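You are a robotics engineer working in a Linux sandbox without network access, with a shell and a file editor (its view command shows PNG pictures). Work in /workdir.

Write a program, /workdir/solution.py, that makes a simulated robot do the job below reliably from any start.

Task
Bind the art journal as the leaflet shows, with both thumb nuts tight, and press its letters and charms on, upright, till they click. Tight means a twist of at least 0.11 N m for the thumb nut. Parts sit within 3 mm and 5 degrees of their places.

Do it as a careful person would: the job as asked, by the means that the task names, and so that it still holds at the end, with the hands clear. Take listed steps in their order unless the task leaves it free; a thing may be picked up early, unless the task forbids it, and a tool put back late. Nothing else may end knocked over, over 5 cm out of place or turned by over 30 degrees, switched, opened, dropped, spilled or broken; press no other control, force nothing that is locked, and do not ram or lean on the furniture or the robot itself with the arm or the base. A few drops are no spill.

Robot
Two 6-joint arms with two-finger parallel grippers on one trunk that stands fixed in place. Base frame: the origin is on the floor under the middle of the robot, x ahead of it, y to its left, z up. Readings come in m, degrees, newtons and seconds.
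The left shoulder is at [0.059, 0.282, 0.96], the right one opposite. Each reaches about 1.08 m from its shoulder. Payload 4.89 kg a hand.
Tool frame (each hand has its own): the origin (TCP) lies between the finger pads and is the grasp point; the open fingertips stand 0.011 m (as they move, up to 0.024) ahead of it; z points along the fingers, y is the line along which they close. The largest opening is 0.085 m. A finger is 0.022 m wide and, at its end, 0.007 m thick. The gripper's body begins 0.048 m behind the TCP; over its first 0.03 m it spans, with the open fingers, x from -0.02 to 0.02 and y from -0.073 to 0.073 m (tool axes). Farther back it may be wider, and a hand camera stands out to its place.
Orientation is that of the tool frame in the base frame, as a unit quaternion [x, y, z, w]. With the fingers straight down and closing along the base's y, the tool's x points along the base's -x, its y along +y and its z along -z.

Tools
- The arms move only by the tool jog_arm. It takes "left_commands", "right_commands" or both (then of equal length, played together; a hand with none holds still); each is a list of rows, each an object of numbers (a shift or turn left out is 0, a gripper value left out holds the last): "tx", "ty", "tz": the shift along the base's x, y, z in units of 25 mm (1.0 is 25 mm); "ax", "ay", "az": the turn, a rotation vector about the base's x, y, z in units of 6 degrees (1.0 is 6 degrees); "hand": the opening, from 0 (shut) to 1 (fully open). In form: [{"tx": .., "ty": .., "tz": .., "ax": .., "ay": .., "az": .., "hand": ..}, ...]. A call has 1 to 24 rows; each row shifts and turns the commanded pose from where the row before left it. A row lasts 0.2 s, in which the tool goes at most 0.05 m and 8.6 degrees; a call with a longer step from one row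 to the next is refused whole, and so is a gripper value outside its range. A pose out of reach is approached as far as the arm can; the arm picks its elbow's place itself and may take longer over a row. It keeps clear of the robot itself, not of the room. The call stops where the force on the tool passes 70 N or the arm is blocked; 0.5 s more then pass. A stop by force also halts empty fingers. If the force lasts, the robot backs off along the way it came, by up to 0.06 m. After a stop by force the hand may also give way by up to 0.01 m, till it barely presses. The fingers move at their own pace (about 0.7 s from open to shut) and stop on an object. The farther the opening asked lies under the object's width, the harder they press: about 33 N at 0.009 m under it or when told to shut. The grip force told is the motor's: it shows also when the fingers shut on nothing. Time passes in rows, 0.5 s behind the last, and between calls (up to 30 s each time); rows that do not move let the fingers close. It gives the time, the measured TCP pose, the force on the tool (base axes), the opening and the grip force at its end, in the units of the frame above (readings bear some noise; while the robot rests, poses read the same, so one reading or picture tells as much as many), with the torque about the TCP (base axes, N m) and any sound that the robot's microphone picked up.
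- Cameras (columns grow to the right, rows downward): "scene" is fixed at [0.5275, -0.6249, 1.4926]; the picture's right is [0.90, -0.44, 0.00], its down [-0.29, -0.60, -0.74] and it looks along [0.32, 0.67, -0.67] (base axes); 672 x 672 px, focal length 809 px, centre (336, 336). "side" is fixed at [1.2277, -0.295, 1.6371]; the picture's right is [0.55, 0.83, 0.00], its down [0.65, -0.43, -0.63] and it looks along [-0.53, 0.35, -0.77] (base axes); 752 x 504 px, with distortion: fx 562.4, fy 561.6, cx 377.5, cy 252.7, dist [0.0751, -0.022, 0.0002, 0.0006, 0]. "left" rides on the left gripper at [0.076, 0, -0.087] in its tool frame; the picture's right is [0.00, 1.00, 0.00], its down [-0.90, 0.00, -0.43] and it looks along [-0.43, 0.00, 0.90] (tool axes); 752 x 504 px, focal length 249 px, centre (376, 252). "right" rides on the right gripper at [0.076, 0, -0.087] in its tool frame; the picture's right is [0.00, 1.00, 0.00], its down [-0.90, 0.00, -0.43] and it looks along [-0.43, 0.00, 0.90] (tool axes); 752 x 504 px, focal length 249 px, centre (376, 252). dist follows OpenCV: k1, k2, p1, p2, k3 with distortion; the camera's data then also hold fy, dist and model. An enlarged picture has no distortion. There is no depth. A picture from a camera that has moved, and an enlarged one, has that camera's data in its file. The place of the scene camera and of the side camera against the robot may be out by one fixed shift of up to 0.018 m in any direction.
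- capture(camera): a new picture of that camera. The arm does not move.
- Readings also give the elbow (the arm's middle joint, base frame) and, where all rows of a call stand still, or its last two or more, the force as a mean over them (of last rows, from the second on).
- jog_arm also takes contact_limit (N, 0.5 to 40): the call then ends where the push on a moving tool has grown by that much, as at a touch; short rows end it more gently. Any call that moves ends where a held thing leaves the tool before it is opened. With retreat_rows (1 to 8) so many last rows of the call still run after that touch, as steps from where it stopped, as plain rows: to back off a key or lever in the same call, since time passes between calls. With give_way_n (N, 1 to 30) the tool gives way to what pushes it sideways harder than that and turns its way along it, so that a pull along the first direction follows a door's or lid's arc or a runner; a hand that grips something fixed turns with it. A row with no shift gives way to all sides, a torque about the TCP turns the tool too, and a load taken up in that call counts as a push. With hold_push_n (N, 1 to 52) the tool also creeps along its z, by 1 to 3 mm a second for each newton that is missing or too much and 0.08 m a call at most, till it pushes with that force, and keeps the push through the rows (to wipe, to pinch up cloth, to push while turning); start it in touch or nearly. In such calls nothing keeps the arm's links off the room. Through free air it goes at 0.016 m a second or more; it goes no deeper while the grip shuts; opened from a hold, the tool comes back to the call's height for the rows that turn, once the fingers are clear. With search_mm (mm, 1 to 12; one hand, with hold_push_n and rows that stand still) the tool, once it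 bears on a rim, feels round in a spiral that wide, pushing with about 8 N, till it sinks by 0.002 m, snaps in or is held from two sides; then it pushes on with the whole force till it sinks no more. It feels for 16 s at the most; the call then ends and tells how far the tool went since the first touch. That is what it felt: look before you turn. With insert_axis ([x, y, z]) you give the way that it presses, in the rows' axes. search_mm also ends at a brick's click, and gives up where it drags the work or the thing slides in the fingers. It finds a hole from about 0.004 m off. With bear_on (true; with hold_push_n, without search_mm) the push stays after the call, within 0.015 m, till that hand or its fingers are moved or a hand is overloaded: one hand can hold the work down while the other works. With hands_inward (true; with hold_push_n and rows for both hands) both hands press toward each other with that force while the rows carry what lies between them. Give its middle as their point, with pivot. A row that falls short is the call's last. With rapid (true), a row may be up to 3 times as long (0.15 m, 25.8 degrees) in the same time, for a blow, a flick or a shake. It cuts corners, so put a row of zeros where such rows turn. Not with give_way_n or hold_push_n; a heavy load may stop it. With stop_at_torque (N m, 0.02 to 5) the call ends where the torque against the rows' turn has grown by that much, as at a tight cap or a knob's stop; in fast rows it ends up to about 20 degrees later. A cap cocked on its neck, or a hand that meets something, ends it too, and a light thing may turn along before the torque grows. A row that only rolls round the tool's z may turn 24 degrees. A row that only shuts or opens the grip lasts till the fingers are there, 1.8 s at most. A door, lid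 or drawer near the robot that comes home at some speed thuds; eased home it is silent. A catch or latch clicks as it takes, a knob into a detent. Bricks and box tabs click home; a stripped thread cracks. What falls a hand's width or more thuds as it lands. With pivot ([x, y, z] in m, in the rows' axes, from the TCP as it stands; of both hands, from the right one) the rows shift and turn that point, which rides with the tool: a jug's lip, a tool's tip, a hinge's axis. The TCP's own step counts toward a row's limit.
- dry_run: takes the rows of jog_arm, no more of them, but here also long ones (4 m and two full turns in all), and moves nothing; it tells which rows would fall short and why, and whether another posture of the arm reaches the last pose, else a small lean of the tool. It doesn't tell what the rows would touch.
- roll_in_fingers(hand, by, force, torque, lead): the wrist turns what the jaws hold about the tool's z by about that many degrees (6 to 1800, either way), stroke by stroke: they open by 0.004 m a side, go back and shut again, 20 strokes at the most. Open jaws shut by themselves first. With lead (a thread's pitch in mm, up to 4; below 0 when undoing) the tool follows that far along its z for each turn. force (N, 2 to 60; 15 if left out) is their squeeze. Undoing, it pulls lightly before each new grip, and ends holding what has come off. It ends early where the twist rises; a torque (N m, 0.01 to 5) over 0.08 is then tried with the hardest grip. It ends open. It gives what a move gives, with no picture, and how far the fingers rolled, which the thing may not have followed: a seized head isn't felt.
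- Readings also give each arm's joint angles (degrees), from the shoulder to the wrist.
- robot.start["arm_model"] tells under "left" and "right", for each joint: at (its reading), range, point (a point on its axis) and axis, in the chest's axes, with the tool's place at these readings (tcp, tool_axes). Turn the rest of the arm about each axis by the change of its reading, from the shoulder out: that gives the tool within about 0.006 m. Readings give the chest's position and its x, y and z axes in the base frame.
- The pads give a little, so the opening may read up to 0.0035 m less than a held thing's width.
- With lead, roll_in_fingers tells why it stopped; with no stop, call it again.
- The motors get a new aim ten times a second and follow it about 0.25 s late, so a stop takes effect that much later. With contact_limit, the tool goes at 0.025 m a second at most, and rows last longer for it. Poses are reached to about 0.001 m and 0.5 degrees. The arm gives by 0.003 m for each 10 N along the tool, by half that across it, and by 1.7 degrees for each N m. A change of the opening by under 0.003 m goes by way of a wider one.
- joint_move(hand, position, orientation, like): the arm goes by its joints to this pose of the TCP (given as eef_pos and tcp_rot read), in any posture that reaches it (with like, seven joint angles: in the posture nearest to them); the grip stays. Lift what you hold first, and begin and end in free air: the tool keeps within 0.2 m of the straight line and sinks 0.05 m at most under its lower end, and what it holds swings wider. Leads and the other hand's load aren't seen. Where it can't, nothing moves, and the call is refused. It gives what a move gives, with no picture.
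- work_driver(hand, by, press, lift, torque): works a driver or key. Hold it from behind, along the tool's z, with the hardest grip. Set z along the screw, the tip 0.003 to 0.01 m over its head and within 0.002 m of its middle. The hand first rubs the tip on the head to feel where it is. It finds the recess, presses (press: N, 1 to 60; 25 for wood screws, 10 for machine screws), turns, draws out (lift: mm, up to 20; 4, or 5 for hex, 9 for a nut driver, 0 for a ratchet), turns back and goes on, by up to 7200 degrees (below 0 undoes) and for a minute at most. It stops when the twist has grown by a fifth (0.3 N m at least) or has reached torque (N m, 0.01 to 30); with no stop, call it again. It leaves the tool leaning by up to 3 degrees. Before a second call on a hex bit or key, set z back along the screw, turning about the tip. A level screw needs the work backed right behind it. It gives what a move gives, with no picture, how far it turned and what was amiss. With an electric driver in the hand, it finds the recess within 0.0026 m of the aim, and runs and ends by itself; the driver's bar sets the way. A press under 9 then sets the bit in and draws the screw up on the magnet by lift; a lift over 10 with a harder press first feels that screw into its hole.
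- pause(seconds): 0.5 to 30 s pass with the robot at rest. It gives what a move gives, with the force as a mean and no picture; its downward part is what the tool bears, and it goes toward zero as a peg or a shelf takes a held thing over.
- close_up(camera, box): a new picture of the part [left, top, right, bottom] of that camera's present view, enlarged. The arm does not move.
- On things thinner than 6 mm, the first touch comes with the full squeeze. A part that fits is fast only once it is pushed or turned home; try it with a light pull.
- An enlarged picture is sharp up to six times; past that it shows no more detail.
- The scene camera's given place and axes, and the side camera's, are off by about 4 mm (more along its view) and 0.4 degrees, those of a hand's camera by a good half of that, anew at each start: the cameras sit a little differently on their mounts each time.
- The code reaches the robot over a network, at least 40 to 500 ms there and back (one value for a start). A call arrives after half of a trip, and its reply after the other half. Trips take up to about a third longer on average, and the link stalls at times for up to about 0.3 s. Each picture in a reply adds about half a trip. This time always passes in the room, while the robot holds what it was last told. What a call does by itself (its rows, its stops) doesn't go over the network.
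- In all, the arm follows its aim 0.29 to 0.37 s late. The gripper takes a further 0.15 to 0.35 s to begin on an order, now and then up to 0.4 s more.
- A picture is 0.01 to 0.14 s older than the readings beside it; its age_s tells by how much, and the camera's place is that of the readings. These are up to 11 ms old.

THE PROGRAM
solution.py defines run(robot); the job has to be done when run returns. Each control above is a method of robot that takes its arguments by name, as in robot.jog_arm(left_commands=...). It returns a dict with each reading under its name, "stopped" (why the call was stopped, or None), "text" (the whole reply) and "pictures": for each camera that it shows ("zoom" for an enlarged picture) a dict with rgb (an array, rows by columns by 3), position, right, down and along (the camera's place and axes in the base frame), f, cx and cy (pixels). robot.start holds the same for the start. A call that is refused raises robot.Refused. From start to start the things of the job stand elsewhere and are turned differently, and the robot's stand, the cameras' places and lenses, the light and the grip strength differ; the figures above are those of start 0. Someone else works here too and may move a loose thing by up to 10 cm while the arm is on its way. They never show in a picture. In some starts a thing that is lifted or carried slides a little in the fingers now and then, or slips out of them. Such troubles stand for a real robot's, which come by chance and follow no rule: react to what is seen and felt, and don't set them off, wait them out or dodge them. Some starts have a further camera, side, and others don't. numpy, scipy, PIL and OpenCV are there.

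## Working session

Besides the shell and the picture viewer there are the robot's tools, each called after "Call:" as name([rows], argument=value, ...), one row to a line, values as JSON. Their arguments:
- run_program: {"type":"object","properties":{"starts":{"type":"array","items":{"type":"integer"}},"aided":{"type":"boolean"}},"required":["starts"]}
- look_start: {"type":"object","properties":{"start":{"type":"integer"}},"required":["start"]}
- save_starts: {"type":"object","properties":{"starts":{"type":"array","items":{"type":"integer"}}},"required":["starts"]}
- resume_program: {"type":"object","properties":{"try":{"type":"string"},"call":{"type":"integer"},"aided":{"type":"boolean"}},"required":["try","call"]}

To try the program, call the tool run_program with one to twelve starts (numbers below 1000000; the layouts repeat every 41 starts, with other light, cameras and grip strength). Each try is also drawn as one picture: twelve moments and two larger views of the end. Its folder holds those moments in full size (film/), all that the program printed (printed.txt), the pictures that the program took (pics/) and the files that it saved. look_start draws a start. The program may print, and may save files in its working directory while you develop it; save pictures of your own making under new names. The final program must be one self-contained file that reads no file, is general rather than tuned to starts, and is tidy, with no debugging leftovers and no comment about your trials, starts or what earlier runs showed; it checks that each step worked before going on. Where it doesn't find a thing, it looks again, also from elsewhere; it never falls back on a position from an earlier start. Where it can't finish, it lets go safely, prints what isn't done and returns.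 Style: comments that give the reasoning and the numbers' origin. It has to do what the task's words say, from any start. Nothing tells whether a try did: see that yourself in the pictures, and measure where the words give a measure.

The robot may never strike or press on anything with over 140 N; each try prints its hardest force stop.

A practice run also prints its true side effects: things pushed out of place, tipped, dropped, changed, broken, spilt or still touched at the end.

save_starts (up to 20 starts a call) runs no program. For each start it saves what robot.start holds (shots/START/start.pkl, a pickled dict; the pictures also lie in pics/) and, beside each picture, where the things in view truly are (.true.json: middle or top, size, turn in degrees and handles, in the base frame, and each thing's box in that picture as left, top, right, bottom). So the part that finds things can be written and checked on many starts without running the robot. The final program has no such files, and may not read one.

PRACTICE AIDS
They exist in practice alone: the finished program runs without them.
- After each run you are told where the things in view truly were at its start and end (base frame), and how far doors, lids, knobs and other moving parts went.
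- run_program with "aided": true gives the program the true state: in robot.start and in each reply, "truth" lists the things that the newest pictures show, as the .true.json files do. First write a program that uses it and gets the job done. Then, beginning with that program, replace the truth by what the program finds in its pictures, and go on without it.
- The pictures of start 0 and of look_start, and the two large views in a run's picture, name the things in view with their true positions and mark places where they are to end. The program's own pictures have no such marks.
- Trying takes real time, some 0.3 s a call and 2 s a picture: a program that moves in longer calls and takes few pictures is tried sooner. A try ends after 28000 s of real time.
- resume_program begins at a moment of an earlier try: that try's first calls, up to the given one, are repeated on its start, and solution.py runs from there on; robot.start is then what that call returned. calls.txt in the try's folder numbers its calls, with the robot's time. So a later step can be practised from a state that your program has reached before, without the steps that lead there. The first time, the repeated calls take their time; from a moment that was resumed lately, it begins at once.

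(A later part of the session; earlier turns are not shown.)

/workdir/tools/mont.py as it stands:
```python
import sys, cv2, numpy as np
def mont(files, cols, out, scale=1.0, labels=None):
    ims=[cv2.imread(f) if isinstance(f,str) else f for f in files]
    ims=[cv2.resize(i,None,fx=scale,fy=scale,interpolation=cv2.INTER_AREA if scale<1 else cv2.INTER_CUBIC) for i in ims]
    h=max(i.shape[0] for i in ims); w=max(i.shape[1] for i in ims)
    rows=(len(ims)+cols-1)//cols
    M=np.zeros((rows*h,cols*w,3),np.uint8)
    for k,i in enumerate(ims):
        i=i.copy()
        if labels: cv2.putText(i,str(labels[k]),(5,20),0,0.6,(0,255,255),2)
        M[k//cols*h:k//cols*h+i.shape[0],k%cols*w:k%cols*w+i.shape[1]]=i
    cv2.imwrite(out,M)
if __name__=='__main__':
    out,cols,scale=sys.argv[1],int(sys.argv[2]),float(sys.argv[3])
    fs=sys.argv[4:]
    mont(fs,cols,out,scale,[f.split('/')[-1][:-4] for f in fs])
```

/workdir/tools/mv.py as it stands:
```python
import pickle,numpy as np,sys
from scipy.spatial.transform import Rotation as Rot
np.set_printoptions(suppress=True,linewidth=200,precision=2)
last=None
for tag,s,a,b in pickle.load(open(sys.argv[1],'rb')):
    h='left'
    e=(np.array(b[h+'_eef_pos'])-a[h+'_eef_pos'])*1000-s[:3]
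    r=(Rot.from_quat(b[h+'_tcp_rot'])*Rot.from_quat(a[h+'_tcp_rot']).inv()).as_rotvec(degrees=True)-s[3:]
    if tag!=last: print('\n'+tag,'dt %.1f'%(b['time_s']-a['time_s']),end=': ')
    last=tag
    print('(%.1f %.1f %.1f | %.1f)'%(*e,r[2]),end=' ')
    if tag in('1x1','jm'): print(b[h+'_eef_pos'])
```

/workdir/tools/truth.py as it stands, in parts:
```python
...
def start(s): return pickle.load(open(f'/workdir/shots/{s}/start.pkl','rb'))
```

```bash
cd /workdir; python3 tools/mv.py $(ls -d runs/* | tail -1)/log.pkl; cat $(ls -d runs/* | tail -1)/printed.txt | grep -v '^left_\|^right_' | head -14
```

```text
gw.3 dt 1.2: (-0.4 0.3 0.1 | 0.0) (0.8 0.2 -0.2 | 0.0) (-0.5 -0.6 -0.1 | 0.0) (-0.3 0.3 0.1 | 0.0) (-0.3 0.3 0.0 | 0.0) (0.8 -0.8 0.0 | 0.0) (-0.3 0.3 0.1 | 0.0) (-0.2 0.3 0.0 | 0.0) 
gw.15 dt 1.2: (-0.1 -0.1 0.0 | 0.0) (0.1 -0.1 0.0 | 0.0) (0.0 -0.1 0.0 | 0.0) (0.0 -0.1 0.0 | 0.0) (0.0 -0.1 0.0 | 0.0) (0.0 -0.1 0.0 | 0.0) 
gw40 dt 1.5: (0.2 -0.1 -0.4 | 0.0) (0.2 0.1 0.2 | 0.0) (0.1 0.6 0.1 | 0.0) (-0.3 -0.3 0.0 | 0.0) (0.0 0.0 -0.5 | 0.0) (-0.1 -0.1 0.3 | 0.0) 
gw40 r0 dt 1.1: (0.0 0.0 0.2 | 0.0) (0.0 -0.2 -0.5 | 0.0) (0.2 0.3 0.8 | 0.0) (-0.2 -0.2 -0.3 | 0.0) 
gwxyz dt 1.5: (0.4 0.5 -0.1 | 0.0) (-0.0 -0.1 0.3 | 0.0) (-0.1 -0.2 -0.2 | -0.0) (-0.1 0.0 0.3 | 0.0) (0.3 0.3 -0.7 | -0.0) (-0.6 -0.3 0.4 | 0.0) 
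gwrot dt 1.2: (0.2 0.2 -0.2 | 0.3) (-0.1 -0.1 0.0 | -0.3) (0.0 0.0 0.1 | 0.2) (0.0 0.0 -0.1 | -0.3) (0.0 0.0 0.0 | 0.2) (0.0 0.0 0.0 | 0.2) 
gwrot+t dt 1.8: (0.3 -0.2 0.5 | -0.0) (-0.0 0.5 -0.2 | -0.2) (0.3 -0.5 -0.2 | -0.1) (-0.1 0.4 0.1 | -0.1) (-0.1 -0.0 0.0 | 0.1) (-0.2 -0.4 -0.2 | 0.1) 
gwcl dt 1.8: (0.2 -0.1 0.3 | 0.1) (0.1 -0.3 -0.3 | 0.0) (0.0 0.1 0.4 | 0.0) (-0.3 0.0 -0.4 | 0.0) (0.2 0.0 0.4 | 0.0) (-0.1 -0.2 -0.4 | 0.0) (0.1 0.3 0.3 | 0.0) (0.1 -0.1 -0.3 | 0.0) 
gwz dt 1.4: (0.0 0.0 -0.1 | 0.0) (0.0 0.0 0.0 | 0.0) STOP stopped in row 10 (left hand): the force on the tool changed by as much as was asked; the commanded pose now lies on the row's line, as far along as the tool got
 t 83.3 p [0.6212, 0.5998, 0.8039] q [0.003, 1.0, 0.0, 0.003] F [0.3, 0.4, 0.2] T [-0.04, 0.05, -0.01] w 0.0004 21.6 stopped in row 10 (left hand): the force on the tool changed by as much as was asked; the commanded pose now lies on the row's line, as far along as the tool got
 t 84.5 p [0.6212, 0.5999, 0.8039] q [0.003, 1.0, 0.001, 0.003] F [0.0, -0.2, 0.0] T [0.0, 0.01, 0.0] w 0.0004 21.6 None
STOP stopped in row 9 (left hand): the force on the tool changed by as much as was asked; the commanded pose now lies on the row's line, as far along as the tool got
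 t 88.5 p [0.6202, 0.5987, 0.8041] q [-0.002, 1.0, 0.0, -0.002] F [0.0, 0.7, 0.3] T [-0.04, -0.01, 0.0] w 0.0209 0.3 stopped in row 9 (left hand): the force on the tool changed by as much as was asked; the commanded pose now lies on the row's line, as far along as the tool got
 t 89.7 p [0.6202, 0.5987, 0.8041] q [-0.002, 1.0, 0.001, -0.002] F [0.0, -0.1, 0.0] T [-0.02, 0.06, -0.02] w 0.0209 0.1 None
STOP stopped in row 10 (left hand): the force on the tool changed by as much as was asked; the commanded pose now lies on the row's line, as far along as the tool got
 t 93.9 p [0.6207, 0.6008, 0.8033] q [0.003, 1.0, -0.003, 0.002] F [-0.7, -0.7, 0.7] T [-0.01, -0.02, -0.03] w 0.0336 0.0 stopped in row 10 (left hand): the force on the tool changed by as much as was asked; the commanded pose now lies on the row's line, as far along as the tool got
 t 95.1 p [0.6208, 0.6009, 0.8034] q [0.003, 1.0, -0.004, 0.002] F [0.3, 0.1, 0.5] T [-0.04, 0.02, 0.0] w 0.0336 0.1 None
STOP stopped in row 11 (left hand): the force on the tool changed by as much as was asked; the commanded pose now lies on the row's line, as far along as the tool got
 t 99.6 p [0.6197, 0.6, 0.8007] q [-0.002, 1.0, 0.0, -0.003] F [-0.5, -0.6, 1.1] T [-0.04, 0.0, 0.03] w 0.0509 0.1 stopped in row 11 (left hand): the force on the tool changed by as much as was asked; the commanded pose now lies on the row's line, as far along as the tool got
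 t 100.8 p [0.6197, 0.6, 0.8007] q [-0.002, 1.0, 0.0, -0.003] F [-0.2, 0.0, 0.0] T [-0.03, -0.01, 0.01] w 0.0509 0.1 None
STOP stopped in row 7 (left hand): the force on the tool changed by as much as was asked; the commanded pose now lies on the row's line, as far along as the tool got
 t 104.5 p [0.6195, 0.6001, 0.8039] q [-0.001, 1.0, 0.002, -0.001] F [-0.1, 0.2, 2.2] T [-0.01, 0.0, 0.03] w 0.0 32.1 stopped in row 7 (left hand): the force on the tool changed by as much as was asked; the commanded pose now lies on the row's line, as far along as the tool got
```

```bash
cd /workdir
cat > tools/ba3.py <<'E'
import pickle,numpy as np,cv2,sys
from scipy.spatial.transform import Rotation as Rot
import scipy.sparse as sp, scipy.sparse.linalg as sl
from scipy.sparse.csgraph import connected_components
np.set_printoptions(suppress=True,linewidth=200,precision=2)
log=pickle.load(open(sys.argv[1],'rb'))
Z=[l[1] for l in log]; n=len(Z); H=np.array([l[0]=='right' for l in log]).astype(int)
R=Rot.from_matrix([np.array([z['right'],z['down'],z['along']]).T for z in Z]); Pp=np.array([z['position'] for z in Z])
sift=cv2.SIFT_create(3000,contrastThreshold=0.02,enable_precise_upscale=True)
K=[sift.detectAndCompute(cv2.cvtColor(z['rgb'],cv2.COLOR_RGB2GRAY),None) for z in Z]
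N=np.vstack([(np.array([p.pt for p in k[0]])+float(sys.argv[2])-[z['cx'],z['cy']])/z['f'] for k,z in zip(K,Z)])
off=np.cumsum([0]+[len(k[0]) for k in K]); view=np.repeat(np.arange(n),np.diff(off))
ray=R[view].apply(np.c_[N,np.ones(len(N))]); ray/=np.linalg.norm(ray,axis=1)[:,None]
bf=cv2.BFMatcher(); E=[]
for i in range(n):
    for j in range(i):
        for a,b in bf.knnMatch(K[i][1],K[j][1],k=2):
            if a.distance<0.75*b.distance:
                u,v=off[i]+a.queryIdx,off[j]+a.trainIdx; c=np.cross(ray[u],ray[v])
                if abs(c@(Pp[i]-Pp[j]))/np.linalg.norm(c)<0.005: E.append((u,v))
E=np.array(E); nc,lab=connected_components(sp.coo_matrix((np.ones(len(E)),E.T),shape=(len(N),)*2),directed=False)
X=[];obs=[];J=[]
for c in np.where(np.bincount(lab)>=3)[0]:
    o=np.where(lab==c)[0]
    if len(set(view[o]))<len(o): continue
    d=ray[o]; A=np.eye(3)-d[:,:,None]*d[:,None]; x=np.linalg.lstsq(A.sum(0),np.einsum('nij,nj->i',A,Pp[view[o]]),rcond=None)[0]
    if np.linalg.norm(np.einsum('nij,nj->ni',A,x-Pp[view[o]]),axis=1).max()<0.005 and np.linalg.norm(x-Pp[view[o]],axis=1).min()>0.14: obs+=list(o);J+=[len(X)]*len(o);X.append(x)
X=np.array(X);obs=np.array(obs);J=np.array(J);I=view[obs];print(len(X),len(obs))
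def solve(sp_,sr,sf):
    def res(x):
        m=x[:14].reshape(2,7);d=x[14:14+6*n].reshape(n,6); Xs=X+x[14+6*n:].reshape(-1,3)*1e-3
        Rr=(Rot.from_rotvec(d[:,3:]*1e-3)*R*Rot.from_rotvec(m[H,3:6]*1e-3)).as_matrix(); p=Pp+d[:,:3]*1e-3+R.apply(m[H,:3]*1e-3)
        v=np.einsum('nji,nj->ni',Rr[I],Xs[J]-p[I])
        return ((v[:,:2]/v[:,2:]*(1+m[H[I],6:]*1e-3)-N[obs])*450/0.3).ravel()
    x=np.zeros(14+6*n+3*len(X)); pr=np.r_[np.tile([1/3]*3+[1/8]*3+[1/sf],2),np.tile([1/sp_]*3+[1/sr]*3,n),np.zeros(3*len(X))+1e-3]**2
    for it in range(12):
        r=res(x); rows=[];cols=[];vals=[]
        for k in range(16):
            y=x.copy()
            if k<7: y[k:14:7]+=1e-3; col=7*H[I]+k
            elif k<13: y[14+k-7:14+6*n:6]+=1e-3; col=14+6*I+k-7
            else: y[14+6*n+k-13::3]+=1e-3; col=14+6*n+3*J+k-13
            rows.append(np.arange(len(r)));cols.append(np.repeat(col,2));vals.append((res(y)-r)/1e-3)
        Jm=sp.csr_matrix((np.concatenate(vals),(np.concatenate(rows),np.concatenate(cols))),shape=(len(r),len(x))); w=1/(1+r**2)
        x-=sl.spsolve((Jm.T@sp.diags(w)@Jm+sp.diags(pr)).tocsc(),Jm.T@(w*r)+pr*x)
    print('med px',np.median(abs(res(x)))*.3); print(x[:14].reshape(2,7))
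    return x[14:14+6*n].reshape(n,6)
solve(.001,.001,.001);solve(.001,.001,30);d=solve(.3,.3,30)
T=np.array([R[i].inv().apply(np.array(l[2][l[0]+'_eef_pos'])-Pp[i]) for i,l in enumerate(log)])
for h in (0,1): T[H==h]-=T[H==h].mean(0)
print(np.c_[d,R.apply(T)*1000])
E
time python3 tools/ba3.py runs/008_start4/log.pkl 0.5
```

```text
705 3180
med px 0.1585897340308388
[[-2.45  1.81  5.22  2.07 -2.96 -0.82 -0.  ]
 [ 0.    2.67 -1.5   0.34 -2.18  0.01  0.  ]]
med px 0.15789923870885014
[[-2.52  2.03  5.82  3.38 -2.67 -0.67 -6.36]
 [ 0.02  2.67 -1.71  0.83 -2.22  0.21 -2.81]]
med px 0.10339129922808249
[[-2.61  1.62  5.39  3.55 -1.65 -0.8  -1.3 ]
 [ 0.19  1.69 -1.37 -1.02 -2.02  0.8  -1.01]]
[[ 0.07 -0.19  0.04 -0.1   0.05 -0.16  0.25 -0.43  0.22]
 [ 0.46 -0.08  0.07 -0.03 -0.18  0.07  0.43  0.25  0.14]
 [ 0.42 -0.5   0.2  -0.19 -0.07 -0.    0.86 -0.43  0.2 ]
 [-0.45 -0.14  0.01  0.11  0.14  0.05 -0.66 -0.34  0.  ]
 [-0.35  0.14  0.08 -0.05  0.1   0.22 -0.41  0.12  0.06]
 [-0.12  0.03 -0.13  0.13  0.04 -0.21 -0.09 -0.01 -0.09]
 [-0.15  0.17 -0.03  0.07  0.1  -0.04 -0.3   0.24  0.37]
 [ 0.4   0.38  0.01  0.04 -0.12  0.36  0.67  0.4  -0.09]
 [-0.17 -0.14 -0.2   0.02  0.14 -0.2   0.01 -0.02 -0.38]
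 [-0.53  0.16  0.1   0.13 -0.06 -0.09 -0.56  0.58  0.02]
 [ 0.31  0.18 -0.05  0.07 -0.15 -0.12  0.4   0.03 -0.05]
 [ 0.11 -0.01 -0.11 -0.16 -0.01  0.08  0.14 -0.12 -0.15]]
real	0m5.564s
user	0m6.269s
sys	0m0.470s
```

```bash
cd /workdir
mkdir -p src exp; cat > src/10_core.py <<'E'
import itertools
import math

import cv2
import numpy as np
from scipy.optimize import least_squares
from scipy.spatial.transform import Rotation

MM = 0.001
EX, EY, EZ = np.eye(3)


class Trouble(Exception):
    """A step has failed in a way that trying it again will not mend."""


# ======================================================================
# Geometry
# ======================================================================

def unit(v):
    v = np.asarray(v, float)
    return v / np.maximum(np.linalg.norm(v, axis=-1, keepdims=True), 1e-12)


def turn(axis, degrees):
    """The rotation matrix for a turn about an axis."""
    return cv2.Rodrigues(unit(axis) * math.radians(degrees))[0]


def rotvec(matrix):
    return Rotation.from_matrix(matrix).as_rotvec()


def angle_between(a, b):
    return math.degrees(math.acos(np.clip(unit(a) @ unit(b), -1, 1)))


def wrapped(degrees, period=360):
    return (degrees + period / 2) % period - period / 2


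def least_turn(a, b):
    """The smallest rotation that takes the direction a to b."""
    return turn(np.cross(a, b), angle_between(a, b))


class Pose:
    """A rigid frame: its origin p and the matrix R of its axes."""

    def __init__(self, p=(0, 0, 0), R=np.eye(3)):
        self.p, self.R = np.array(p, float), np.array(R, float)

    def __matmul__(self, other):
        return Pose(self(other.p), self.R @ other.R)

    def __call__(self, points):
        return np.asarray(points, float) @ self.R.T + self.p

    def local(self, points):
        return (np.asarray(points, float) - self.p) @ self.R

    def inverse(self):
        return Pose(-self.p @ self.R, self.R.T)

    def shifted(self, by):
        return Pose(self.p + by, self.R)

    def nudged(self, step):
        """Shifted by step[:3] and turned by step[3:], in its own axes."""
        return self @ Pose(step[:3], cv2.Rodrigues(np.array(step[3:], float))[0])

    def offset_from(self, other):
        """The step with which other.nudged gives this pose."""
        return np.r_[other.local(self.p), rotvec(other.R.T @ self.R)]

    @property
    def tilt(self):
        return angle_between(self.R[:, 2], EZ)

    @property
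    def yaw(self):
        level = least_turn(self.R[:, 2], EZ) @ self.R
        return math.degrees(math.atan2(level[1, 0], level[0, 0]))


# Fingers straight down, closing along y, the camera on the robot's side.
DOWN = np.diag([-1.0, 1.0, -1.0])


def hand_axes(yaw=0.0, pitch=0.0):
    """Tool axes: the fingers raised forward by pitch, then turned by yaw."""
    return turn(EZ, yaw) @ turn(EY, -pitch) @ DOWN


def lean_and_yaw(axes):
    """Splits tool axes into a turn about the vertical and a lean after it."""
    lean = least_turn(-EZ, axes[:, 2])
    return rotvec(lean), Pose(R=lean.T @ axes @ DOWN).yaw


# ======================================================================
# Pictures
# ======================================================================

# The hand camera as the robot's description gives it: its place and axes in
# the tool frame, and its picture.
CAMERA = Pose([0.076, 0, -0.087], turn(EY, -25.45) @ turn(EZ, 90))
PICTURE_SIZE = np.array([752, 504])
FOCAL_LENGTH = 249.0


class View:
    """A picture and the pose of the camera that took it."""

    def __init__(self, picture, pose=None):
        self.rgb = np.ascontiguousarray(picture["rgb"])
        self.f = picture["f"]
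        # The given centre counts from the picture's edge, indices count from
        # the first pixel's middle.
        self.centre = np.array([picture["cx"], picture["cy"]]) - 0.5
        axes = np.array([picture[k] for k in ("right", "down", "along")]).T
        self.stated = Pose(picture["position"], Rotation.from_matrix(axes).as_matrix())
        self.pose = pose or self.stated
        self.tool = None
        self.opening = None

    def project(self, points):
        local = self.pose.local(points)
        return local[..., :2] / np.maximum(local[..., 2:], 1e-3) * self.f + self.centre

    def rays(self, pixels):
        flat = (np.asarray(pixels, float) - self.centre) / self.f
        flat = np.concatenate([flat, np.ones(flat.shape[:-1] + (1,))], axis=-1)
        return unit(flat @ self.pose.R.T)

    def on_level(self, pixels, z):
        """Where the pixels' rays meet the height z."""
        rays = self.rays(pixels)
        return self.pose.p + rays * (z - self.pose.p[2]) / rays[..., 2:]

    def holds(self, pixels, margin=1):
        size = np.array(self.rgb.shape[1::-1])
        return np.all((pixels >= margin) & (pixels <= size - 1 - margin), axis=-1)


def sample(image, pixels):
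    """The image's values at fractional pixels, in any array shape."""
    flat = np.asarray(pixels, np.float32).reshape(-1, 2)
    count = len(flat)
    # remap takes maps of at most 32767 a side, so fold the list into rows.
    width = min(max(count, 1), 1024)
    flat = np.resize(flat, (-(-max(count, 1) // width), width, 2))
    values = cv2.remap(image, flat, None, cv2.INTER_LINEAR, borderMode=cv2.BORDER_REPLICATE)
    return values.reshape((-1,) + image.shape[2:])[:count].reshape(
        np.shape(pixels)[:-1] + image.shape[2:])


def meeting_point(origins, rays):
    """The point nearest to some rays, and how far the worst one misses it."""
    across = np.eye(3) - rays[:, :, None] * rays[:, None, :]
    point = np.linalg.lstsq(across.sum(0), np.einsum("nij,nj->i", across, origins), rcond=None)[0]
    miss = np.einsum("nij,nj->ni", across, point - origins)
    return point, np.linalg.norm(miss, axis=1).max()
E
cat > src/20_arm.py <<'E'
# ======================================================================
# The arms
# ======================================================================

FULL_OPENING = 0.085
ROW_SHIFT, ROW_TURN = 0.025, 6.0     # the units of jog_arm's rows
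MOST_ROWS = 24


def fingertip(opening):
    """How far the fingertips stand ahead of the TCP. They swing on 57 mm
    links; the numbers fit the stated 11 mm (open) and 24 mm (shut)."""
    return math.sqrt(0.05715 ** 2 - (opening / 2 - 0.0049) ** 2) - 0.0328


class Arm:
    """One arm with its gripper and camera."""

    def __init__(self, crew, name):
        self.crew, self.robot, self.name = crew, crew.robot, name
        self.side = 1 if name == "left" else -1
        model = self.robot.start["arm_model"][name]
        joints = np.array(model["point"]) + self.robot.start["chest position"]
        across = unit(model["axis"][1])

        def length(a, b):
            return np.linalg.norm(np.cross(joints[a] - joints[b], across))

        self.shoulder = joints[0]
        self.upper, self.fore, self.link = length(1, 3), length(3, 4), length(5, 6)
        self.link = np.linalg.norm((joints[6] - joints[5])[:2])
        self.inset = abs((joints[5] - joints[0]) @ across)
        self.hand = self.link + np.linalg.norm(np.array(model["tcp"]) - model["point"][6])
        self.limits = np.array(model["range"])
        # The camera's mount is known to some millimetres until calibrated.
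        self.mount = CAMERA
        self.stated_mounts = []

    # ---- readings ----------------------------------------------------

    def reading(self, key):
        return self.crew.readings[f"{self.name}_{key}"]

    @property
    def pose(self):
        return Pose(self.reading("eef_pos"), Rotation.from_quat(self.reading("tcp_rot")).as_matrix())

    @property
    def opening(self):
        return self.reading("gripper_width")

    # ---- reach -------------------------------------------------------

    def slack(self, tool):
        """How much farther (m) the arm could stretch at this pose; below
        zero if the pose is out of reach in the elbow-up posture."""
        wrist = tool.p - self.hand * tool.R[:, 2] - self.shoulder
        distance = math.hypot(wrist[0], wrist[1])
        if distance < 2 * self.inset:
            return -1.0
        heading = math.atan2(wrist[1], wrist[0]) + self.side * math.asin(self.inset / distance)
        ahead = np.array([math.cos(heading), math.sin(heading), 0])
        forward, downward = tool.R[:, 2] @ ahead, -tool.R[2, 2]
        if math.hypot(forward, downward) < 0.4:
            return -1.0     # near the wrist's singularity
        pitch = math.atan2(forward, downward)
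        out = wrist @ ahead - self.link * math.cos(pitch)
        up = wrist[2] - self.link * math.sin(pitch)
        span = math.hypot(out, up)
        slack = self.upper + self.fore - span
        if slack <= 0:
            return slack
        elbow = math.acos((span ** 2 - self.upper ** 2 - self.fore ** 2) / (2 * self.upper * self.fore))
        shoulder = math.atan2(out, up) - math.atan2(
            self.fore * math.sin(elbow), self.upper + self.fore * math.cos(elbow))
        link = ahead * math.cos(pitch) + EZ * math.sin(pitch)
        roll = math.atan2(link @ tool.R[:, 1], -link @ tool.R[:, 0])
        angles = np.degrees([shoulder, elbow, shoulder + elbow + pitch, roll])
        limits = self.limits[[1, 3, 4, 6]]
        if np.any(angles < limits[:, 0] + 5) or np.any(angles > limits[:, 1] - 5):
            return -1.0
        return slack

    def unwound(self, tool):
        """The pose's lean and yaw, the yaw counted as the wrist can roll."""
        lean, yaw = lean_and_yaw(tool.R)
        wrist = tool.p - self.hand * tool.R[:, 2] - self.shoulder
        heading = math.degrees(math.atan2(wrist[1], wrist[0]) + self.side * math.asin(
            min(1.0, self.inset / math.hypot(wrist[0], wrist[1]))))
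        return lean, heading + wrapped(yaw - heading)

    # ---- moving ------------------------------------------------------

    def jog(self, rows, **options):
        """Plays rows; tells whether they ran to their end."""
        for first in range(0, len(rows), MOST_ROWS):
            chunk = {f"{self.name}_commands": rows[first:first + MOST_ROWS]}
            if self.crew.note(self.robot.jog_arm(**chunk, **options))["stopped"]:
                return False
        return True

    def rows_through(self, poses, step, turn_step=8.0):
        """Rows for straight lines through the poses."""
        rows, last = [], self.pose
        for goal in poses:
            (lean0, yaw0), (lean1, yaw1) = self.unwound(last), self.unwound(goal)
            swing = math.hypot(yaw1 - yaw0, math.degrees(np.linalg.norm(lean1 - lean0)))
            count = max(1, math.ceil(max(np.linalg.norm(goal.p - last.p) / step, 1.05 * swing / turn_step)))
            shift, axes = (goal.p - last.p) / count / ROW_SHIFT, last.R
            for part in np.arange(1, count + 1) / count:
                lean = cv2.Rodrigues(lean0 + part * (lean1 - lean0))[0]
                then = lean @ hand_axes(yaw0 + part * (yaw1 - yaw0))
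                spin = np.degrees(rotvec(then @ axes.T)) / ROW_TURN
                rows.append(dict(zip(("tx", "ty", "tz", "ax", "ay", "az"), np.r_[shift, spin].tolist())))
                axes = then
            last = goal
        return rows

    def move(self, *poses, step=0.04, opening=None, limit=None, rest=0):
        """Moves through the poses; with limit (N), only until a touch. Tells
        whether it got there. Giving way at 30 N spares the work if anything
        is in the way, and such calls land truer than plain ones."""
        goal, here = poses[-1], self.pose
        # The arm's aim moves in whole millimetres.
        goal = Pose(here.p + np.round((goal.p - here.p) / MM) * MM, goal.R)
        rows = self.rows_through(poses[:-1] + (goal,), step) + [{} for _ in range(rest)]
        if opening is not None:
            rows[0]["hand"] = opening / FULL_OPENING
        options = {"give_way_n": 30}
        if limit:
            options["contact_limit"] = limit
        return self.jog(rows, **options)

    def grip(self, opening):
        self.jog([{"hand": opening / FULL_OPENING}, {}])

    # ---- seeing ------------------------------------------------------

    def look(self, at, zoom):
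        """An enlarged picture around the point."""
        local = (self.pose @ self.mount).local(at)
        half = PICTURE_SIZE / 2 / zoom
        middle = local[:2] / max(local[2], 0.01) * FOCAL_LENGTH + PICTURE_SIZE / 2
        middle = np.clip(middle, half, PICTURE_SIZE - half)
        box = np.round(np.r_[middle - half, middle + half]).astype(int).tolist()
        view = View(self.robot.close_up(camera=self.name, box=box)["pictures"]["zoom"])
        # The tool's position reads truer than the camera's, and the camera's
        # axes finer than the tool's, so each gives its better half.
        self.stated_mounts.append(self.pose.R.T @ view.stated.R)
        stated = Rotation.from_matrix(self.stated_mounts).mean().as_matrix()
        view.tool = Pose(self.pose.p, view.stated.R @ stated.T)
        view.pose = view.tool @ self.mount
        view.opening = self.opening
        return view


class Crew:
    """Both arms, and the newest readings."""

    def __init__(self, robot):
        self.robot, self.readings = robot, robot.start
        self.sounds = []
        self.left, self.right = Arm(self, "left"), Arm(self, "right")

    def note(self, reply):
        self.readings = reply
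        return reply
E
cat > src/30_calib.py <<'E'
# ======================================================================
# Calibrating a hand camera
# ======================================================================

def calibrate(arm, views):
    """Finds the camera's true mount: the one for which the rays to the same
    features, seen from differently turned poses, meet. Tells whether the
    pictures were enough for it."""
    sift = cv2.SIFT_create(2500, contrastThreshold=0.02, enable_precise_upscale=True)
    found = []
    for view in views:
        points, marks = sift.detectAndCompute(cv2.cvtColor(view.rgb, cv2.COLOR_RGB2GRAY), None)
        if len(points) > 10:
            rays = view.rays(np.array([k.pt for k in points])) @ view.pose.R
            found.append((view, rays, marks))
    pairs = []
    for (a, rays_a, marks_a), (b, rays_b, marks_b) in itertools.combinations(found, 2):
        good = [m for m, second in cv2.BFMatcher().knnMatch(marks_a, marks_b, k=2)
                if m.distance < 0.75 * second.distance]
        pairs.append((a.tool, rays_a[[m.queryIdx for m in good]],
                      b.tool, rays_b[[m.trainIdx for m in good]]))

    def misses(step):
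        """By how much (mm) each pair of rays passes one another."""
        mount, gaps = arm.mount.nudged(step), [np.zeros(0)]
        for tool_a, rays_a, tool_b, rays_b in pairs:
            a, b = tool_a @ mount, tool_b @ mount
            gaps.append(unit(np.cross(rays_a @ a.R.T, rays_b @ b.R.T)) @ (a.p - b.p) / MM)
        return np.concatenate(gaps)

    # The mount is stated to be off by some 2 mm and a quarter of a degree.
    spread = np.r_[[3 * MM] * 3, [math.radians(0.3)] * 3]
    step = np.zeros(6)
    for scale in (2.0, 0.5, 0.2):
        step = least_squares(lambda s: np.r_[misses(s), 0.5 * s / spread], step,
                             loss="cauchy", f_scale=scale, x_scale=spread).x
    agreeing = np.abs(misses(step)) < 0.4
    if agreeing.sum() < 200 or agreeing.mean() < 0.4:
        return False
    arm.mount = arm.mount.nudged(step)
    for view in views:
        view.pose = view.tool @ arm.mount
    return True
E
cat > tools/build.py <<'E'
import sys,glob
src=[open(f).read().rstrip('\n') for f in sorted(glob.glob('/workdir/src/*.py'))]
text='\n\n\n'.join(src)+'\n'
open('/workdir/sol.py','w').write(text)
if len(sys.argv)>1:
    text="import sys; sys.path.insert(0,'/workdir'); sys.path.insert(0,'/workdir/tools')\nfrom sol import *\nfrom dbg import *\n"+open(sys.argv[1]).read()
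open('/workdir/solution.py','w').write(text)
E
cat > tools/dbg.py <<'E'
import pickle,numpy as np,cv2,time,os
np.set_printoptions(suppress=True,linewidth=200,precision=2)
def log(*a):
    with open('log.txt','a') as f: print(*a,file=f)
def state(arm,tag=''):
    r=arm.crew.readings
    log(tag,'t',r['time_s'],'p',arm.pose.p*1000,'F',arm.reading('contact_force'),'T',arm.reading('wrist_torque'),'w',arm.opening,arm.reading('gripper_force'),(r['stopped'] or '')[:90],{k:v for k,v in r.items() if not k.startswith(('left','right','chest','time','text','stopped','pictures','truth'))})
def save(name,o): pickle.dump(o,open(name,'wb'))
def load(name): return pickle.load(open(name,'rb'))
E
cat > exp/geo.py <<'E'
def run(robot):
    c=Crew(robot); O=np.array([0.708,0,0]); L,R=c.left,c.right; V={}
    def look(arm,P,dist,yaw,pitch,zoom):
        ax=hand_axes(yaw,pitch); d=unit(ax@[-0.45,0,0.89])
        t=Pose(P-dist*d-ax@CAMERA.p,ax)
        arm.move(t,rest=2); state(arm,'slack %.3f'%arm.slack(t)); log(arm.reading('joint angles'),(arm.pose.p-t.p)*1000)
        return arm.look(P,zoom)
    R.move(Pose([0.5,-0.4,1.1],DOWN))
    T=O+[0.09,0.06,0.83]
    V['cal']=[look(L,T,d,y,p,1.8) for y,p,d in ((0,10,.3),(-60,0,.3),(-20,40,.3),(40,10,.3),(-10,-10,.3),(-10,15,.22))]
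    log(calibrate(L,V['cal']),L.mount.offset_from(CAMERA)*1000)
    V['top']=[look(L,O+[0,y,0.79],.3,0,-15,1.8) for y in (-0.3,-0.15,0.06,0.25,0.42)]
    V['jig']=[look(L,O+[0,0.06,0.82],.22,y,p,2.2) for y,p in ((0,-20),(0,35),(-70,25))]
    V['bits']=[look(L,O+[0.06,0.25,0.8],.16,y,p,3) for y,p in ((0,-20),(-30,25))]
    V['bits']+=[look(L,O+[-0.07,0.25,0.8],.16,y,p,3) for y,p in ((0,-20),(0,25))]
    L.move(Pose([0.6,0.3,1.1],DOWN))
    # the cover, from its near edge
    ax=hand_axes(0,80); P=O+[-0.075,-0.143,0.872]
    R.move(Pose(P-ax[:,2]*0.1+[0,0,0.1],ax),Pose(P-ax[:,2]*0.06,ax),opening=0.022,rest=1); state(R)
    R.move(Pose(P-ax[:,2]*0.008,ax),limit=4,step=0.01); state(R)
    R.grip(0); state(R)
    R.move(R.pose.shifted([0,0,0.03]),step=0.01,limit=10); state(R)
    R.move(R.pose.shifted([0,0,0.11])); state(R)
    t=Pose(O+[-0.083,0.03,0.93],turn(EX,90)@ax)
    R.move(Pose(t.p+[0,0,0.09],t.R),t,rest=2); state(R,'slack %.3f'%R.slack(t)); log(R.reading('joint angles'))
    V['tool']=R.pose
    V['cover']=[look(L,O+[0,0.06,0.93],.22,y,p,2) for y,p in ((-90,-10),(-90,25),(-50,0))]
    V['mount']=L.mount
    save('V.pkl',V)
E
python3 tools/build.py exp/geo.py
```

```text
(no output)
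```

Call:
run_program(starts=[4])

```text
start 4: the program ran to its end; ended at 80 s after 50 calls; force stops 0; side effects: aj cover is still touched; picture: runs/012_start4/film.png
truly, at the start (base frame, m): pink journal page middle [0.708, -0.187, 0.843], turned 90.0 degrees; spacer strip middle [0.624, 0.385, 0.799], turned 0.0 degrees; yellow journal page middle [0.708, -0.277, 0.843], turned 90.0 degrees; spacer strip middle [0.666, 0.385, 0.799], turned 0.0 degrees; green journal page middle [0.708, -0.097, 0.843], turned 90.0 degrees; spacer strip middle [0.708, 0.385, 0.799], turned 0.0 degrees; blue journal page middle [0.708, -0.322, 0.843], turned 90.0 degrees; spacer strip middle [0.75, 0.385, 0.799], turned 0.0 degrees; purple journal page middle [0.708, -0.232, 0.843], turned 90.0 degrees; spacer strip middle [0.792, 0.385, 0.799], turned 0.0 degrees; front cover middle [0.708, -0.143, 0.843], turned 90.0 degrees; spine bar middle [0.708, 0.166, 0.8], turned -90.0 degrees; thumb nut middle [0.595, 0.006, 0.791], turned 129.0 degrees; thumb nut middle [0.771, 0.222, 0.795], turned -26.0 degrees; letter tile middle [0.635, -0.037, 0.794], turned -80.0 degrees; letter tile middle [0.735, -0.015, 0.794], turned 139.0 degrees
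truly, at the end (base frame, m): pink journal page middle [0.708, -0.187, 0.843], turned 90.0 degrees; spacer strip middle [0.624, 0.385, 0.799], turned 0.0 degrees; yellow journal page middle [0.708, -0.277, 0.843], turned 90.0 degrees; spacer strip middle [0.666, 0.385, 0.799], turned 0.0 degrees; green journal page middle [0.708, -0.097, 0.843], turned 90.0 degrees; spacer strip middle [0.708, 0.385, 0.799], turned 0.0 degrees; blue journal page middle [0.708, -0.322, 0.843], turned 90.0 degrees; spacer strip middle [0.75, 0.385, 0.799], turned 0.0 degrees; purple journal page middle [0.708, -0.232, 0.843], turned 90.0 degrees; spacer strip middle [0.792, 0.385, 0.799], turned 0.0 degrees; front cover middle [0.709, 0.061, 0.931], turned -90.0 degrees; spine bar middle [0.708, 0.166, 0.8], turned -90.0 degrees; thumb nut middle [0.595, 0.006, 0.791], turned 129.0 degrees; thumb nut middle [0.771, 0.222, 0.795], turned -26.0 degrees; letter tile middle [0.635, -0.037, 0.794], turned -80.0 degrees; letter tile middle [0.735, -0.015, 0.794], turned 139.0 degrees
```

```bash
cd /workdir; d=$(ls -d runs/* | tail -1); cat $d/log.txt | cut -c1-200 | awk 'NR<14 || NR>36'
```

```text
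slack 0.169 t 4.2 p [707.5  59.5 997.7] F [0.6, 0.0, 0.8] T [0.01, 0.02, -0.07] w 0.0855 0.1  {}
[19.9, 30.7, 0.0, 74.9, 114.8, 93.5, 19.7] [-0.65 -0.5   0.03]
slack 0.094 t 7.2 p [ 767.9  111.7 1010. ] F [0.4, -0.7, 0.3] T [-0.01, 0.01, -0.06] w 0.0855 0.0  {}
[13.4, 39.3, 0.0, 56.2, 95.7, 89.7, -46.5] [-0.42  0.29 -0.72]
slack 0.395 t 10.2 p [646.4 115.4 930. ] F [0.0, 0.2, -0.2] T [-0.02, -0.02, 0.02] w 0.0855 0.0  {}
[14.4, 22.3, 0.0, 117.9, 179.9, 86.3, -4.6] [ 0.3   0.11 -0.28]
slack 0.099 t 13.8 p [729.6   2.5 998.5] F [0.1, 0.5, -0.7] T [0.03, 0.01, 0.03] w 0.0855 0.0  {}
[24.9, 40.7, 0.0, 57.0, 102.0, 98.9, 64.7] [0.43 0.25 0.83]
slack 0.026 t 16.6 p [ 771.5   65.3 1018.6] F [0.1, 0.0, 0.4] T [-0.01, -0.01, 0.03] w 0.0855 0.1  {}
[16.5, 52.6, 0.0, 29.2, 72.0, 88.8, 6.6] [0.17 0.6  0.31]
slack 0.188 t 18.9 p [748.   68.9 929.5] F [-0.5, 0.0, 0.0] T [-0.06, -0.01, -0.03] w 0.0855 0.0  {}
[17.7, 35.8, 0.0, 79.5, 130.2, 92.0, 7.5] [ 0.    0.08 -0.08]
False [0. 0. 0. 0. 0. 0.]
[4.7, 21.8, 0.0, 124.1, 170.7, 92.3, 4.3] [-0.27 -0.3   0.23]
 t 59.4 p [ 573.2 -142.8  882.4] F [-0.4, 0.1, 0.6] T [0.03, 0.01, 0.02] w 0.0217 0.1  {}
 t 62.3 p [ 625.  -142.4  873.9] F [0.1, -0.3, 0.0] T [0.0, 0.0, 0.01] w 0.0217 0.1  {}
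 t 63.8 p [ 624.9 -143.6  873.7] F [0.3, -3.3, 0.1] T [-0.2, -0.02, -0.06] w 0.0042 36.0  {}
 t 65.9 p [ 625.3 -143.3  903.5] F [0.1, 0.6, 0.2] T [0.0, 0.02, 0.02] w 0.0042 35.9  {}
 t 67.3 p [ 625.5 -142.8 1014.4] F [0.5, -0.5, -0.5] T [0.0, 0.07, -0.01] w 0.0042 36.0  {}
slack 0.295 t 71.3 p [626.   30.3 929.7] F [-0.2, 0.2, -1.1] T [-0.04, 0.0, 0.02] w 0.0042 35.5  {}
[36.3, 56.9, 0.0, 100.7, 247.5, 116.2, 89.8]
slack 0.091 t 74.9 p [ 707.4   64.  1042.1] F [0.0, 0.1, 0.3] T [0.02, 0.02, 0.03] w 0.0855 0.0  {}
[21.4, 37.1, 0.0, 54.6, 88.1, 99.2, -68.1] [-0.6   0.07  0.39]
slack 0.192 t 77.3 p [ 708.5  127.  1018.8] F [-0.6, -0.1, 0.0] T [0.0, 0.0, -0.02] w 0.0855 0.1  {}
[5.0, 26.0, 0.0, 80.0, 108.2, 65.3, -84.9] [ 0.5  -0.29 -0.45]
slack 0.130 t 80.1 p [ 693.9   78.  1040. ] F [-0.3, -0.7, -0.1] T [0.0, 0.03, -0.01] w 0.0855 0.0  {}
[17.6, 30.7, 0.0, 65.7, 96.7, 89.9, -32.2] [0.86 0.18 0.67]
```

```bash
cd /workdir; cat > /tmp/t.py <<'E'
import sys; sys.path[:0]=['/workdir','/workdir/tools']
from sol import *; from dbg import *; import sol
from mont import mont
V=load('runs/012_start4/V.pkl')
class A: mount=CAMERA
src=open('src/30_calib.py').read().replace("    if agreeing.sum()","    print(agreeing.sum(),agreeing.mean(),step*1000,np.percentile(abs(misses(step)),[10,25,50,75]))\n    if agreeing.sum()")
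exec(src)
calibrate(A,V['cal'])
mont([v.rgb[::-1,::-1,::-1] for v in V['cover']+V['jig']],3,'view/a.png',0.85)
E
python3 /tmp/t.py
```

```text
796 0.3875365141187926 [-0.9   0.61  6.12  1.73 -2.28 -3.37] [ 0.06  0.19  0.87 44.84]
```

View /workdir/view/a.png

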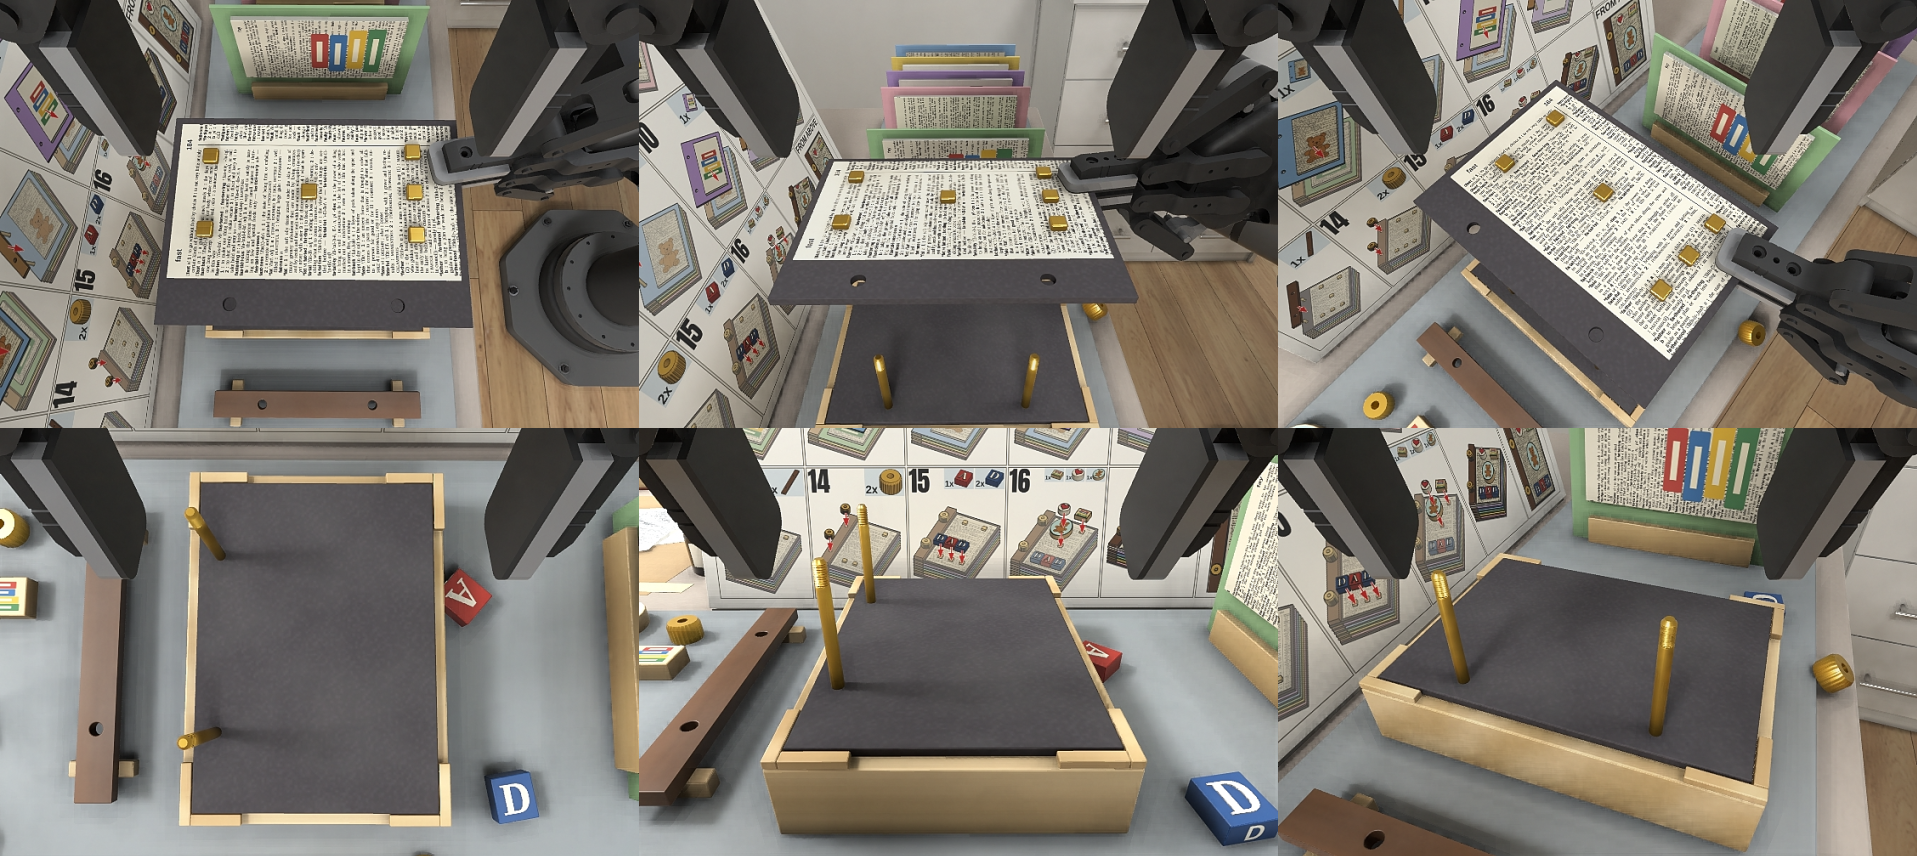

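```bash
cd /workdir; cat > src/30_calib.py <<'E'
# ======================================================================
# Calibrating a hand camera
# ======================================================================

def feature_tracks(views):
    """Features found again in three or more views. Gives, for each sighting,
    its view's number, its ray in camera axes and its feature's number."""
    sift = cv2.SIFT_create(2500, contrastThreshold=0.02, enable_precise_upscale=True)
    owner, rays, marks = [], [], []
    for number, view in enumerate(views):
        points, found = sift.detectAndCompute(cv2.cvtColor(view.rgb, cv2.COLOR_RGB2GRAY), None)
        marks.append(found if len(points) > 2 else np.zeros((0, 128), np.float32))
        owner += [number] * len(marks[-1])
        rays += [view.rays(point.pt) for point in points[:len(marks[-1])]]
    owner, rays = np.array(owner, int), np.reshape(rays, (-1, 3))
    first = np.searchsorted(owner, np.arange(len(views)))
    origins = np.array([view.pose.p for view in views])[owner]
    links = []
    for a, b in itertools.combinations(np.unique(owner), 2):
        for best, second in cv2.BFMatcher().knnMatch(marks[a], marks[b], k=2):
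            if best.distance < 0.8 * second.distance:
                i, j = first[a] + best.queryIdx, first[b] + best.trainIdx
                # Even with the mount as stated, true rays pass within some mm.
                if abs(unit(np.cross(rays[i], rays[j])) @ (origins[i] - origins[j])) < 7 * MM:
                    links.append((i, j))
    graph = coo_matrix((np.ones(len(links)), np.reshape(links, (-1, 2)).T), shape=(len(owner),) * 2)
    group = connected_components(graph, directed=False)[1]
    kept = []
    for label in np.flatnonzero(np.bincount(group) >= 3):
        members = np.flatnonzero(group == label)
        point, miss = meeting_point(origins[members], rays[members])
        # Nearer than 0.14 m is the gripper itself.
        if (len(set(owner[members])) == len(members) and miss < 7 * MM
                and np.linalg.norm(point - origins[members], axis=1).min() > 0.14):
            kept += [(member, label) for member in members]
    members, labels = np.reshape(kept, (-1, 2)).astype(int).T
    axes = np.array([view.pose.R for view in views])[owner[members]]
    return (owner[members], np.einsum("nji,nj->ni", axes, rays[members]),
            np.unique(labels, return_inverse=True)[1])


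def calibrate(arm, views):
    """Finds the camera's true mount: the one for which the rays to the same
    features, seen from differently turned poses, meet. Tells whether the
    pictures were enough for it."""
    owner, rays, feature = feature_tracks(views)
    if len(owner) < 150:
        return False
    # The mount is stated to be off by some 2 mm and a quarter of a degree,
    # and each view's position reading by 0.15 mm.
    spread = np.r_[[3 * MM] * 3, [math.radians(0.3)] * 3, [0.15 * MM] * 3 * len(views)]
    weight = np.ones(len(owner))

    def misses(step):
        """How far (mm) each ray passes its feature's best point."""
        poses = [view.tool @ arm.mount.nudged(step[:6]) for view in views]
        origins = (np.array([pose.p for pose in poses]) + step[6:].reshape(-1, 3))[owner]
        along = np.einsum("nij,nj->ni", np.array([pose.R for pose in poses])[owner], rays)
        across = np.eye(3) - along[:, :, None] * along[:, None, :]
        normal, right = np.zeros((feature.max() + 1, 3, 3)), np.zeros((feature.max() + 1, 3, 1))
        np.add.at(normal, feature, across * weight[:, None, None])
        np.add.at(right, feature, across @ origins[:, :, None] * weight[:, None, None])
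        return (across @ (np.linalg.solve(normal, right)[feature] - origins[:, :, None]))[..., 0] / MM

    step = np.zeros(len(spread))
    for scale in (2.0, 1.0, 0.5, 0.3, 0.2, 0.15, 0.15):
        weight = 1 / (1 + (misses(step) ** 2).sum(1) / scale ** 2)
        step = least_squares(
            lambda s: np.r_[(misses(s) * np.sqrt(weight)[:, None]).ravel() / 0.2, s / spread],
            step, x_scale=spread, max_nfev=3).x
    if np.median(np.linalg.norm(misses(step), axis=1)) > 0.4:
        return False
    arm.mount = arm.mount.nudged(step[:6])
    for view in views:
        view.pose = view.tool @ arm.mount
    return True
E
sed -i 's/^from scipy.spatial.transform import Rotation/from scipy.sparse import coo_matrix\nfrom scipy.sparse.csgraph import connected_components\nfrom scipy.spatial.transform import Rotation/' src/10_core.py; python3 tools/build.py exp/geo.py
cat > /tmp/t.py <<'E'
import sys; sys.path[:0]=['/workdir','/workdir/tools']
from sol import *; from dbg import *; import sol
V=load('runs/012_start4/V.pkl')
src=open('src/30_calib.py').read().replace("    if np.median(","    print(len(owner),step[:6]*1000,np.percentile(np.linalg.norm(misses(step),axis=1),[25,50,75]),step[6:].std()*1000)\n    if np.median(")
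exec(src)
class A: mount=CAMERA
t=time.time();calibrate(A,V['cal']);print(time.time()-t)
for sub in ([0,1,2,3],[1,2,3,4,5],[0,1,2,4,5]):
    A.mount=CAMERA
    for v in V['cal']: v.pose=v.tool@CAMERA
    calibrate(A,[V['cal'][i] for i in sub])
A.mount=CAMERA
al=V['cal']+V['jig']+V['top']+V['bits']
for v in al: v.pose=v.tool@CAMERA
calibrate(A,al)
for k in ('cover','jig','top','bits'):
    for v in V[k]: v.pose=v.tool@A.mount
save('geo.pkl',V)
log=load('runs/008_start4/log.pkl')
for h in ('left','right'):
    vs=[];ms=[]
    for hh,z,st in log:
        if hh==h:
            v=View(z); Rt=Rotation.from_quat(st[h+'_tcp_rot']).as_matrix(); ms.append(Rt.T@v.stated.R); v.tool=Pose(st[h+'_eef_pos']); vs.append(v)
    m=Rotation.from_matrix(ms).mean().as_matrix()
    for v in vs: v.tool.R=v.stated.R@m.T; v.pose=v.tool@CAMERA
    A.mount=CAMERA; calibrate(A,vs)
E
python3 /tmp/t.py
```

```text
731 [-1.47  0.86  6.32  2.16 -0.82 -3.78] [0.05 0.1  0.28] 0.10823842129051749
0.9886221885681152
208 [-1.7   0.48  1.16  0.73  0.15 -1.44] [0.05 0.09 0.26] 0.0888653444372841
357 [-1.23  1.11  6.46  3.63 -1.33 -2.37] [0.05 0.11 0.35] 0.05543768586125605
504 [-1.36  0.15  6.22 -0.23 -1.92 -4.33] [0.04 0.09 0.23] 0.09374000994653311
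1470 [-1.39  1.19  7.1   3.52 -1.06 -1.44] [0.05 0.12 0.33] 0.10089972693671885
953 [-1.66  1.24  6.54  2.65 -0.71 -2.26] [0.05 0.09 0.25] 0.0933335953839372
1633 [-0.51  2.55 -1.04 -0.77 -0.72 -2.19] [0.05 0.09 0.23] 0.12526253143304444
```

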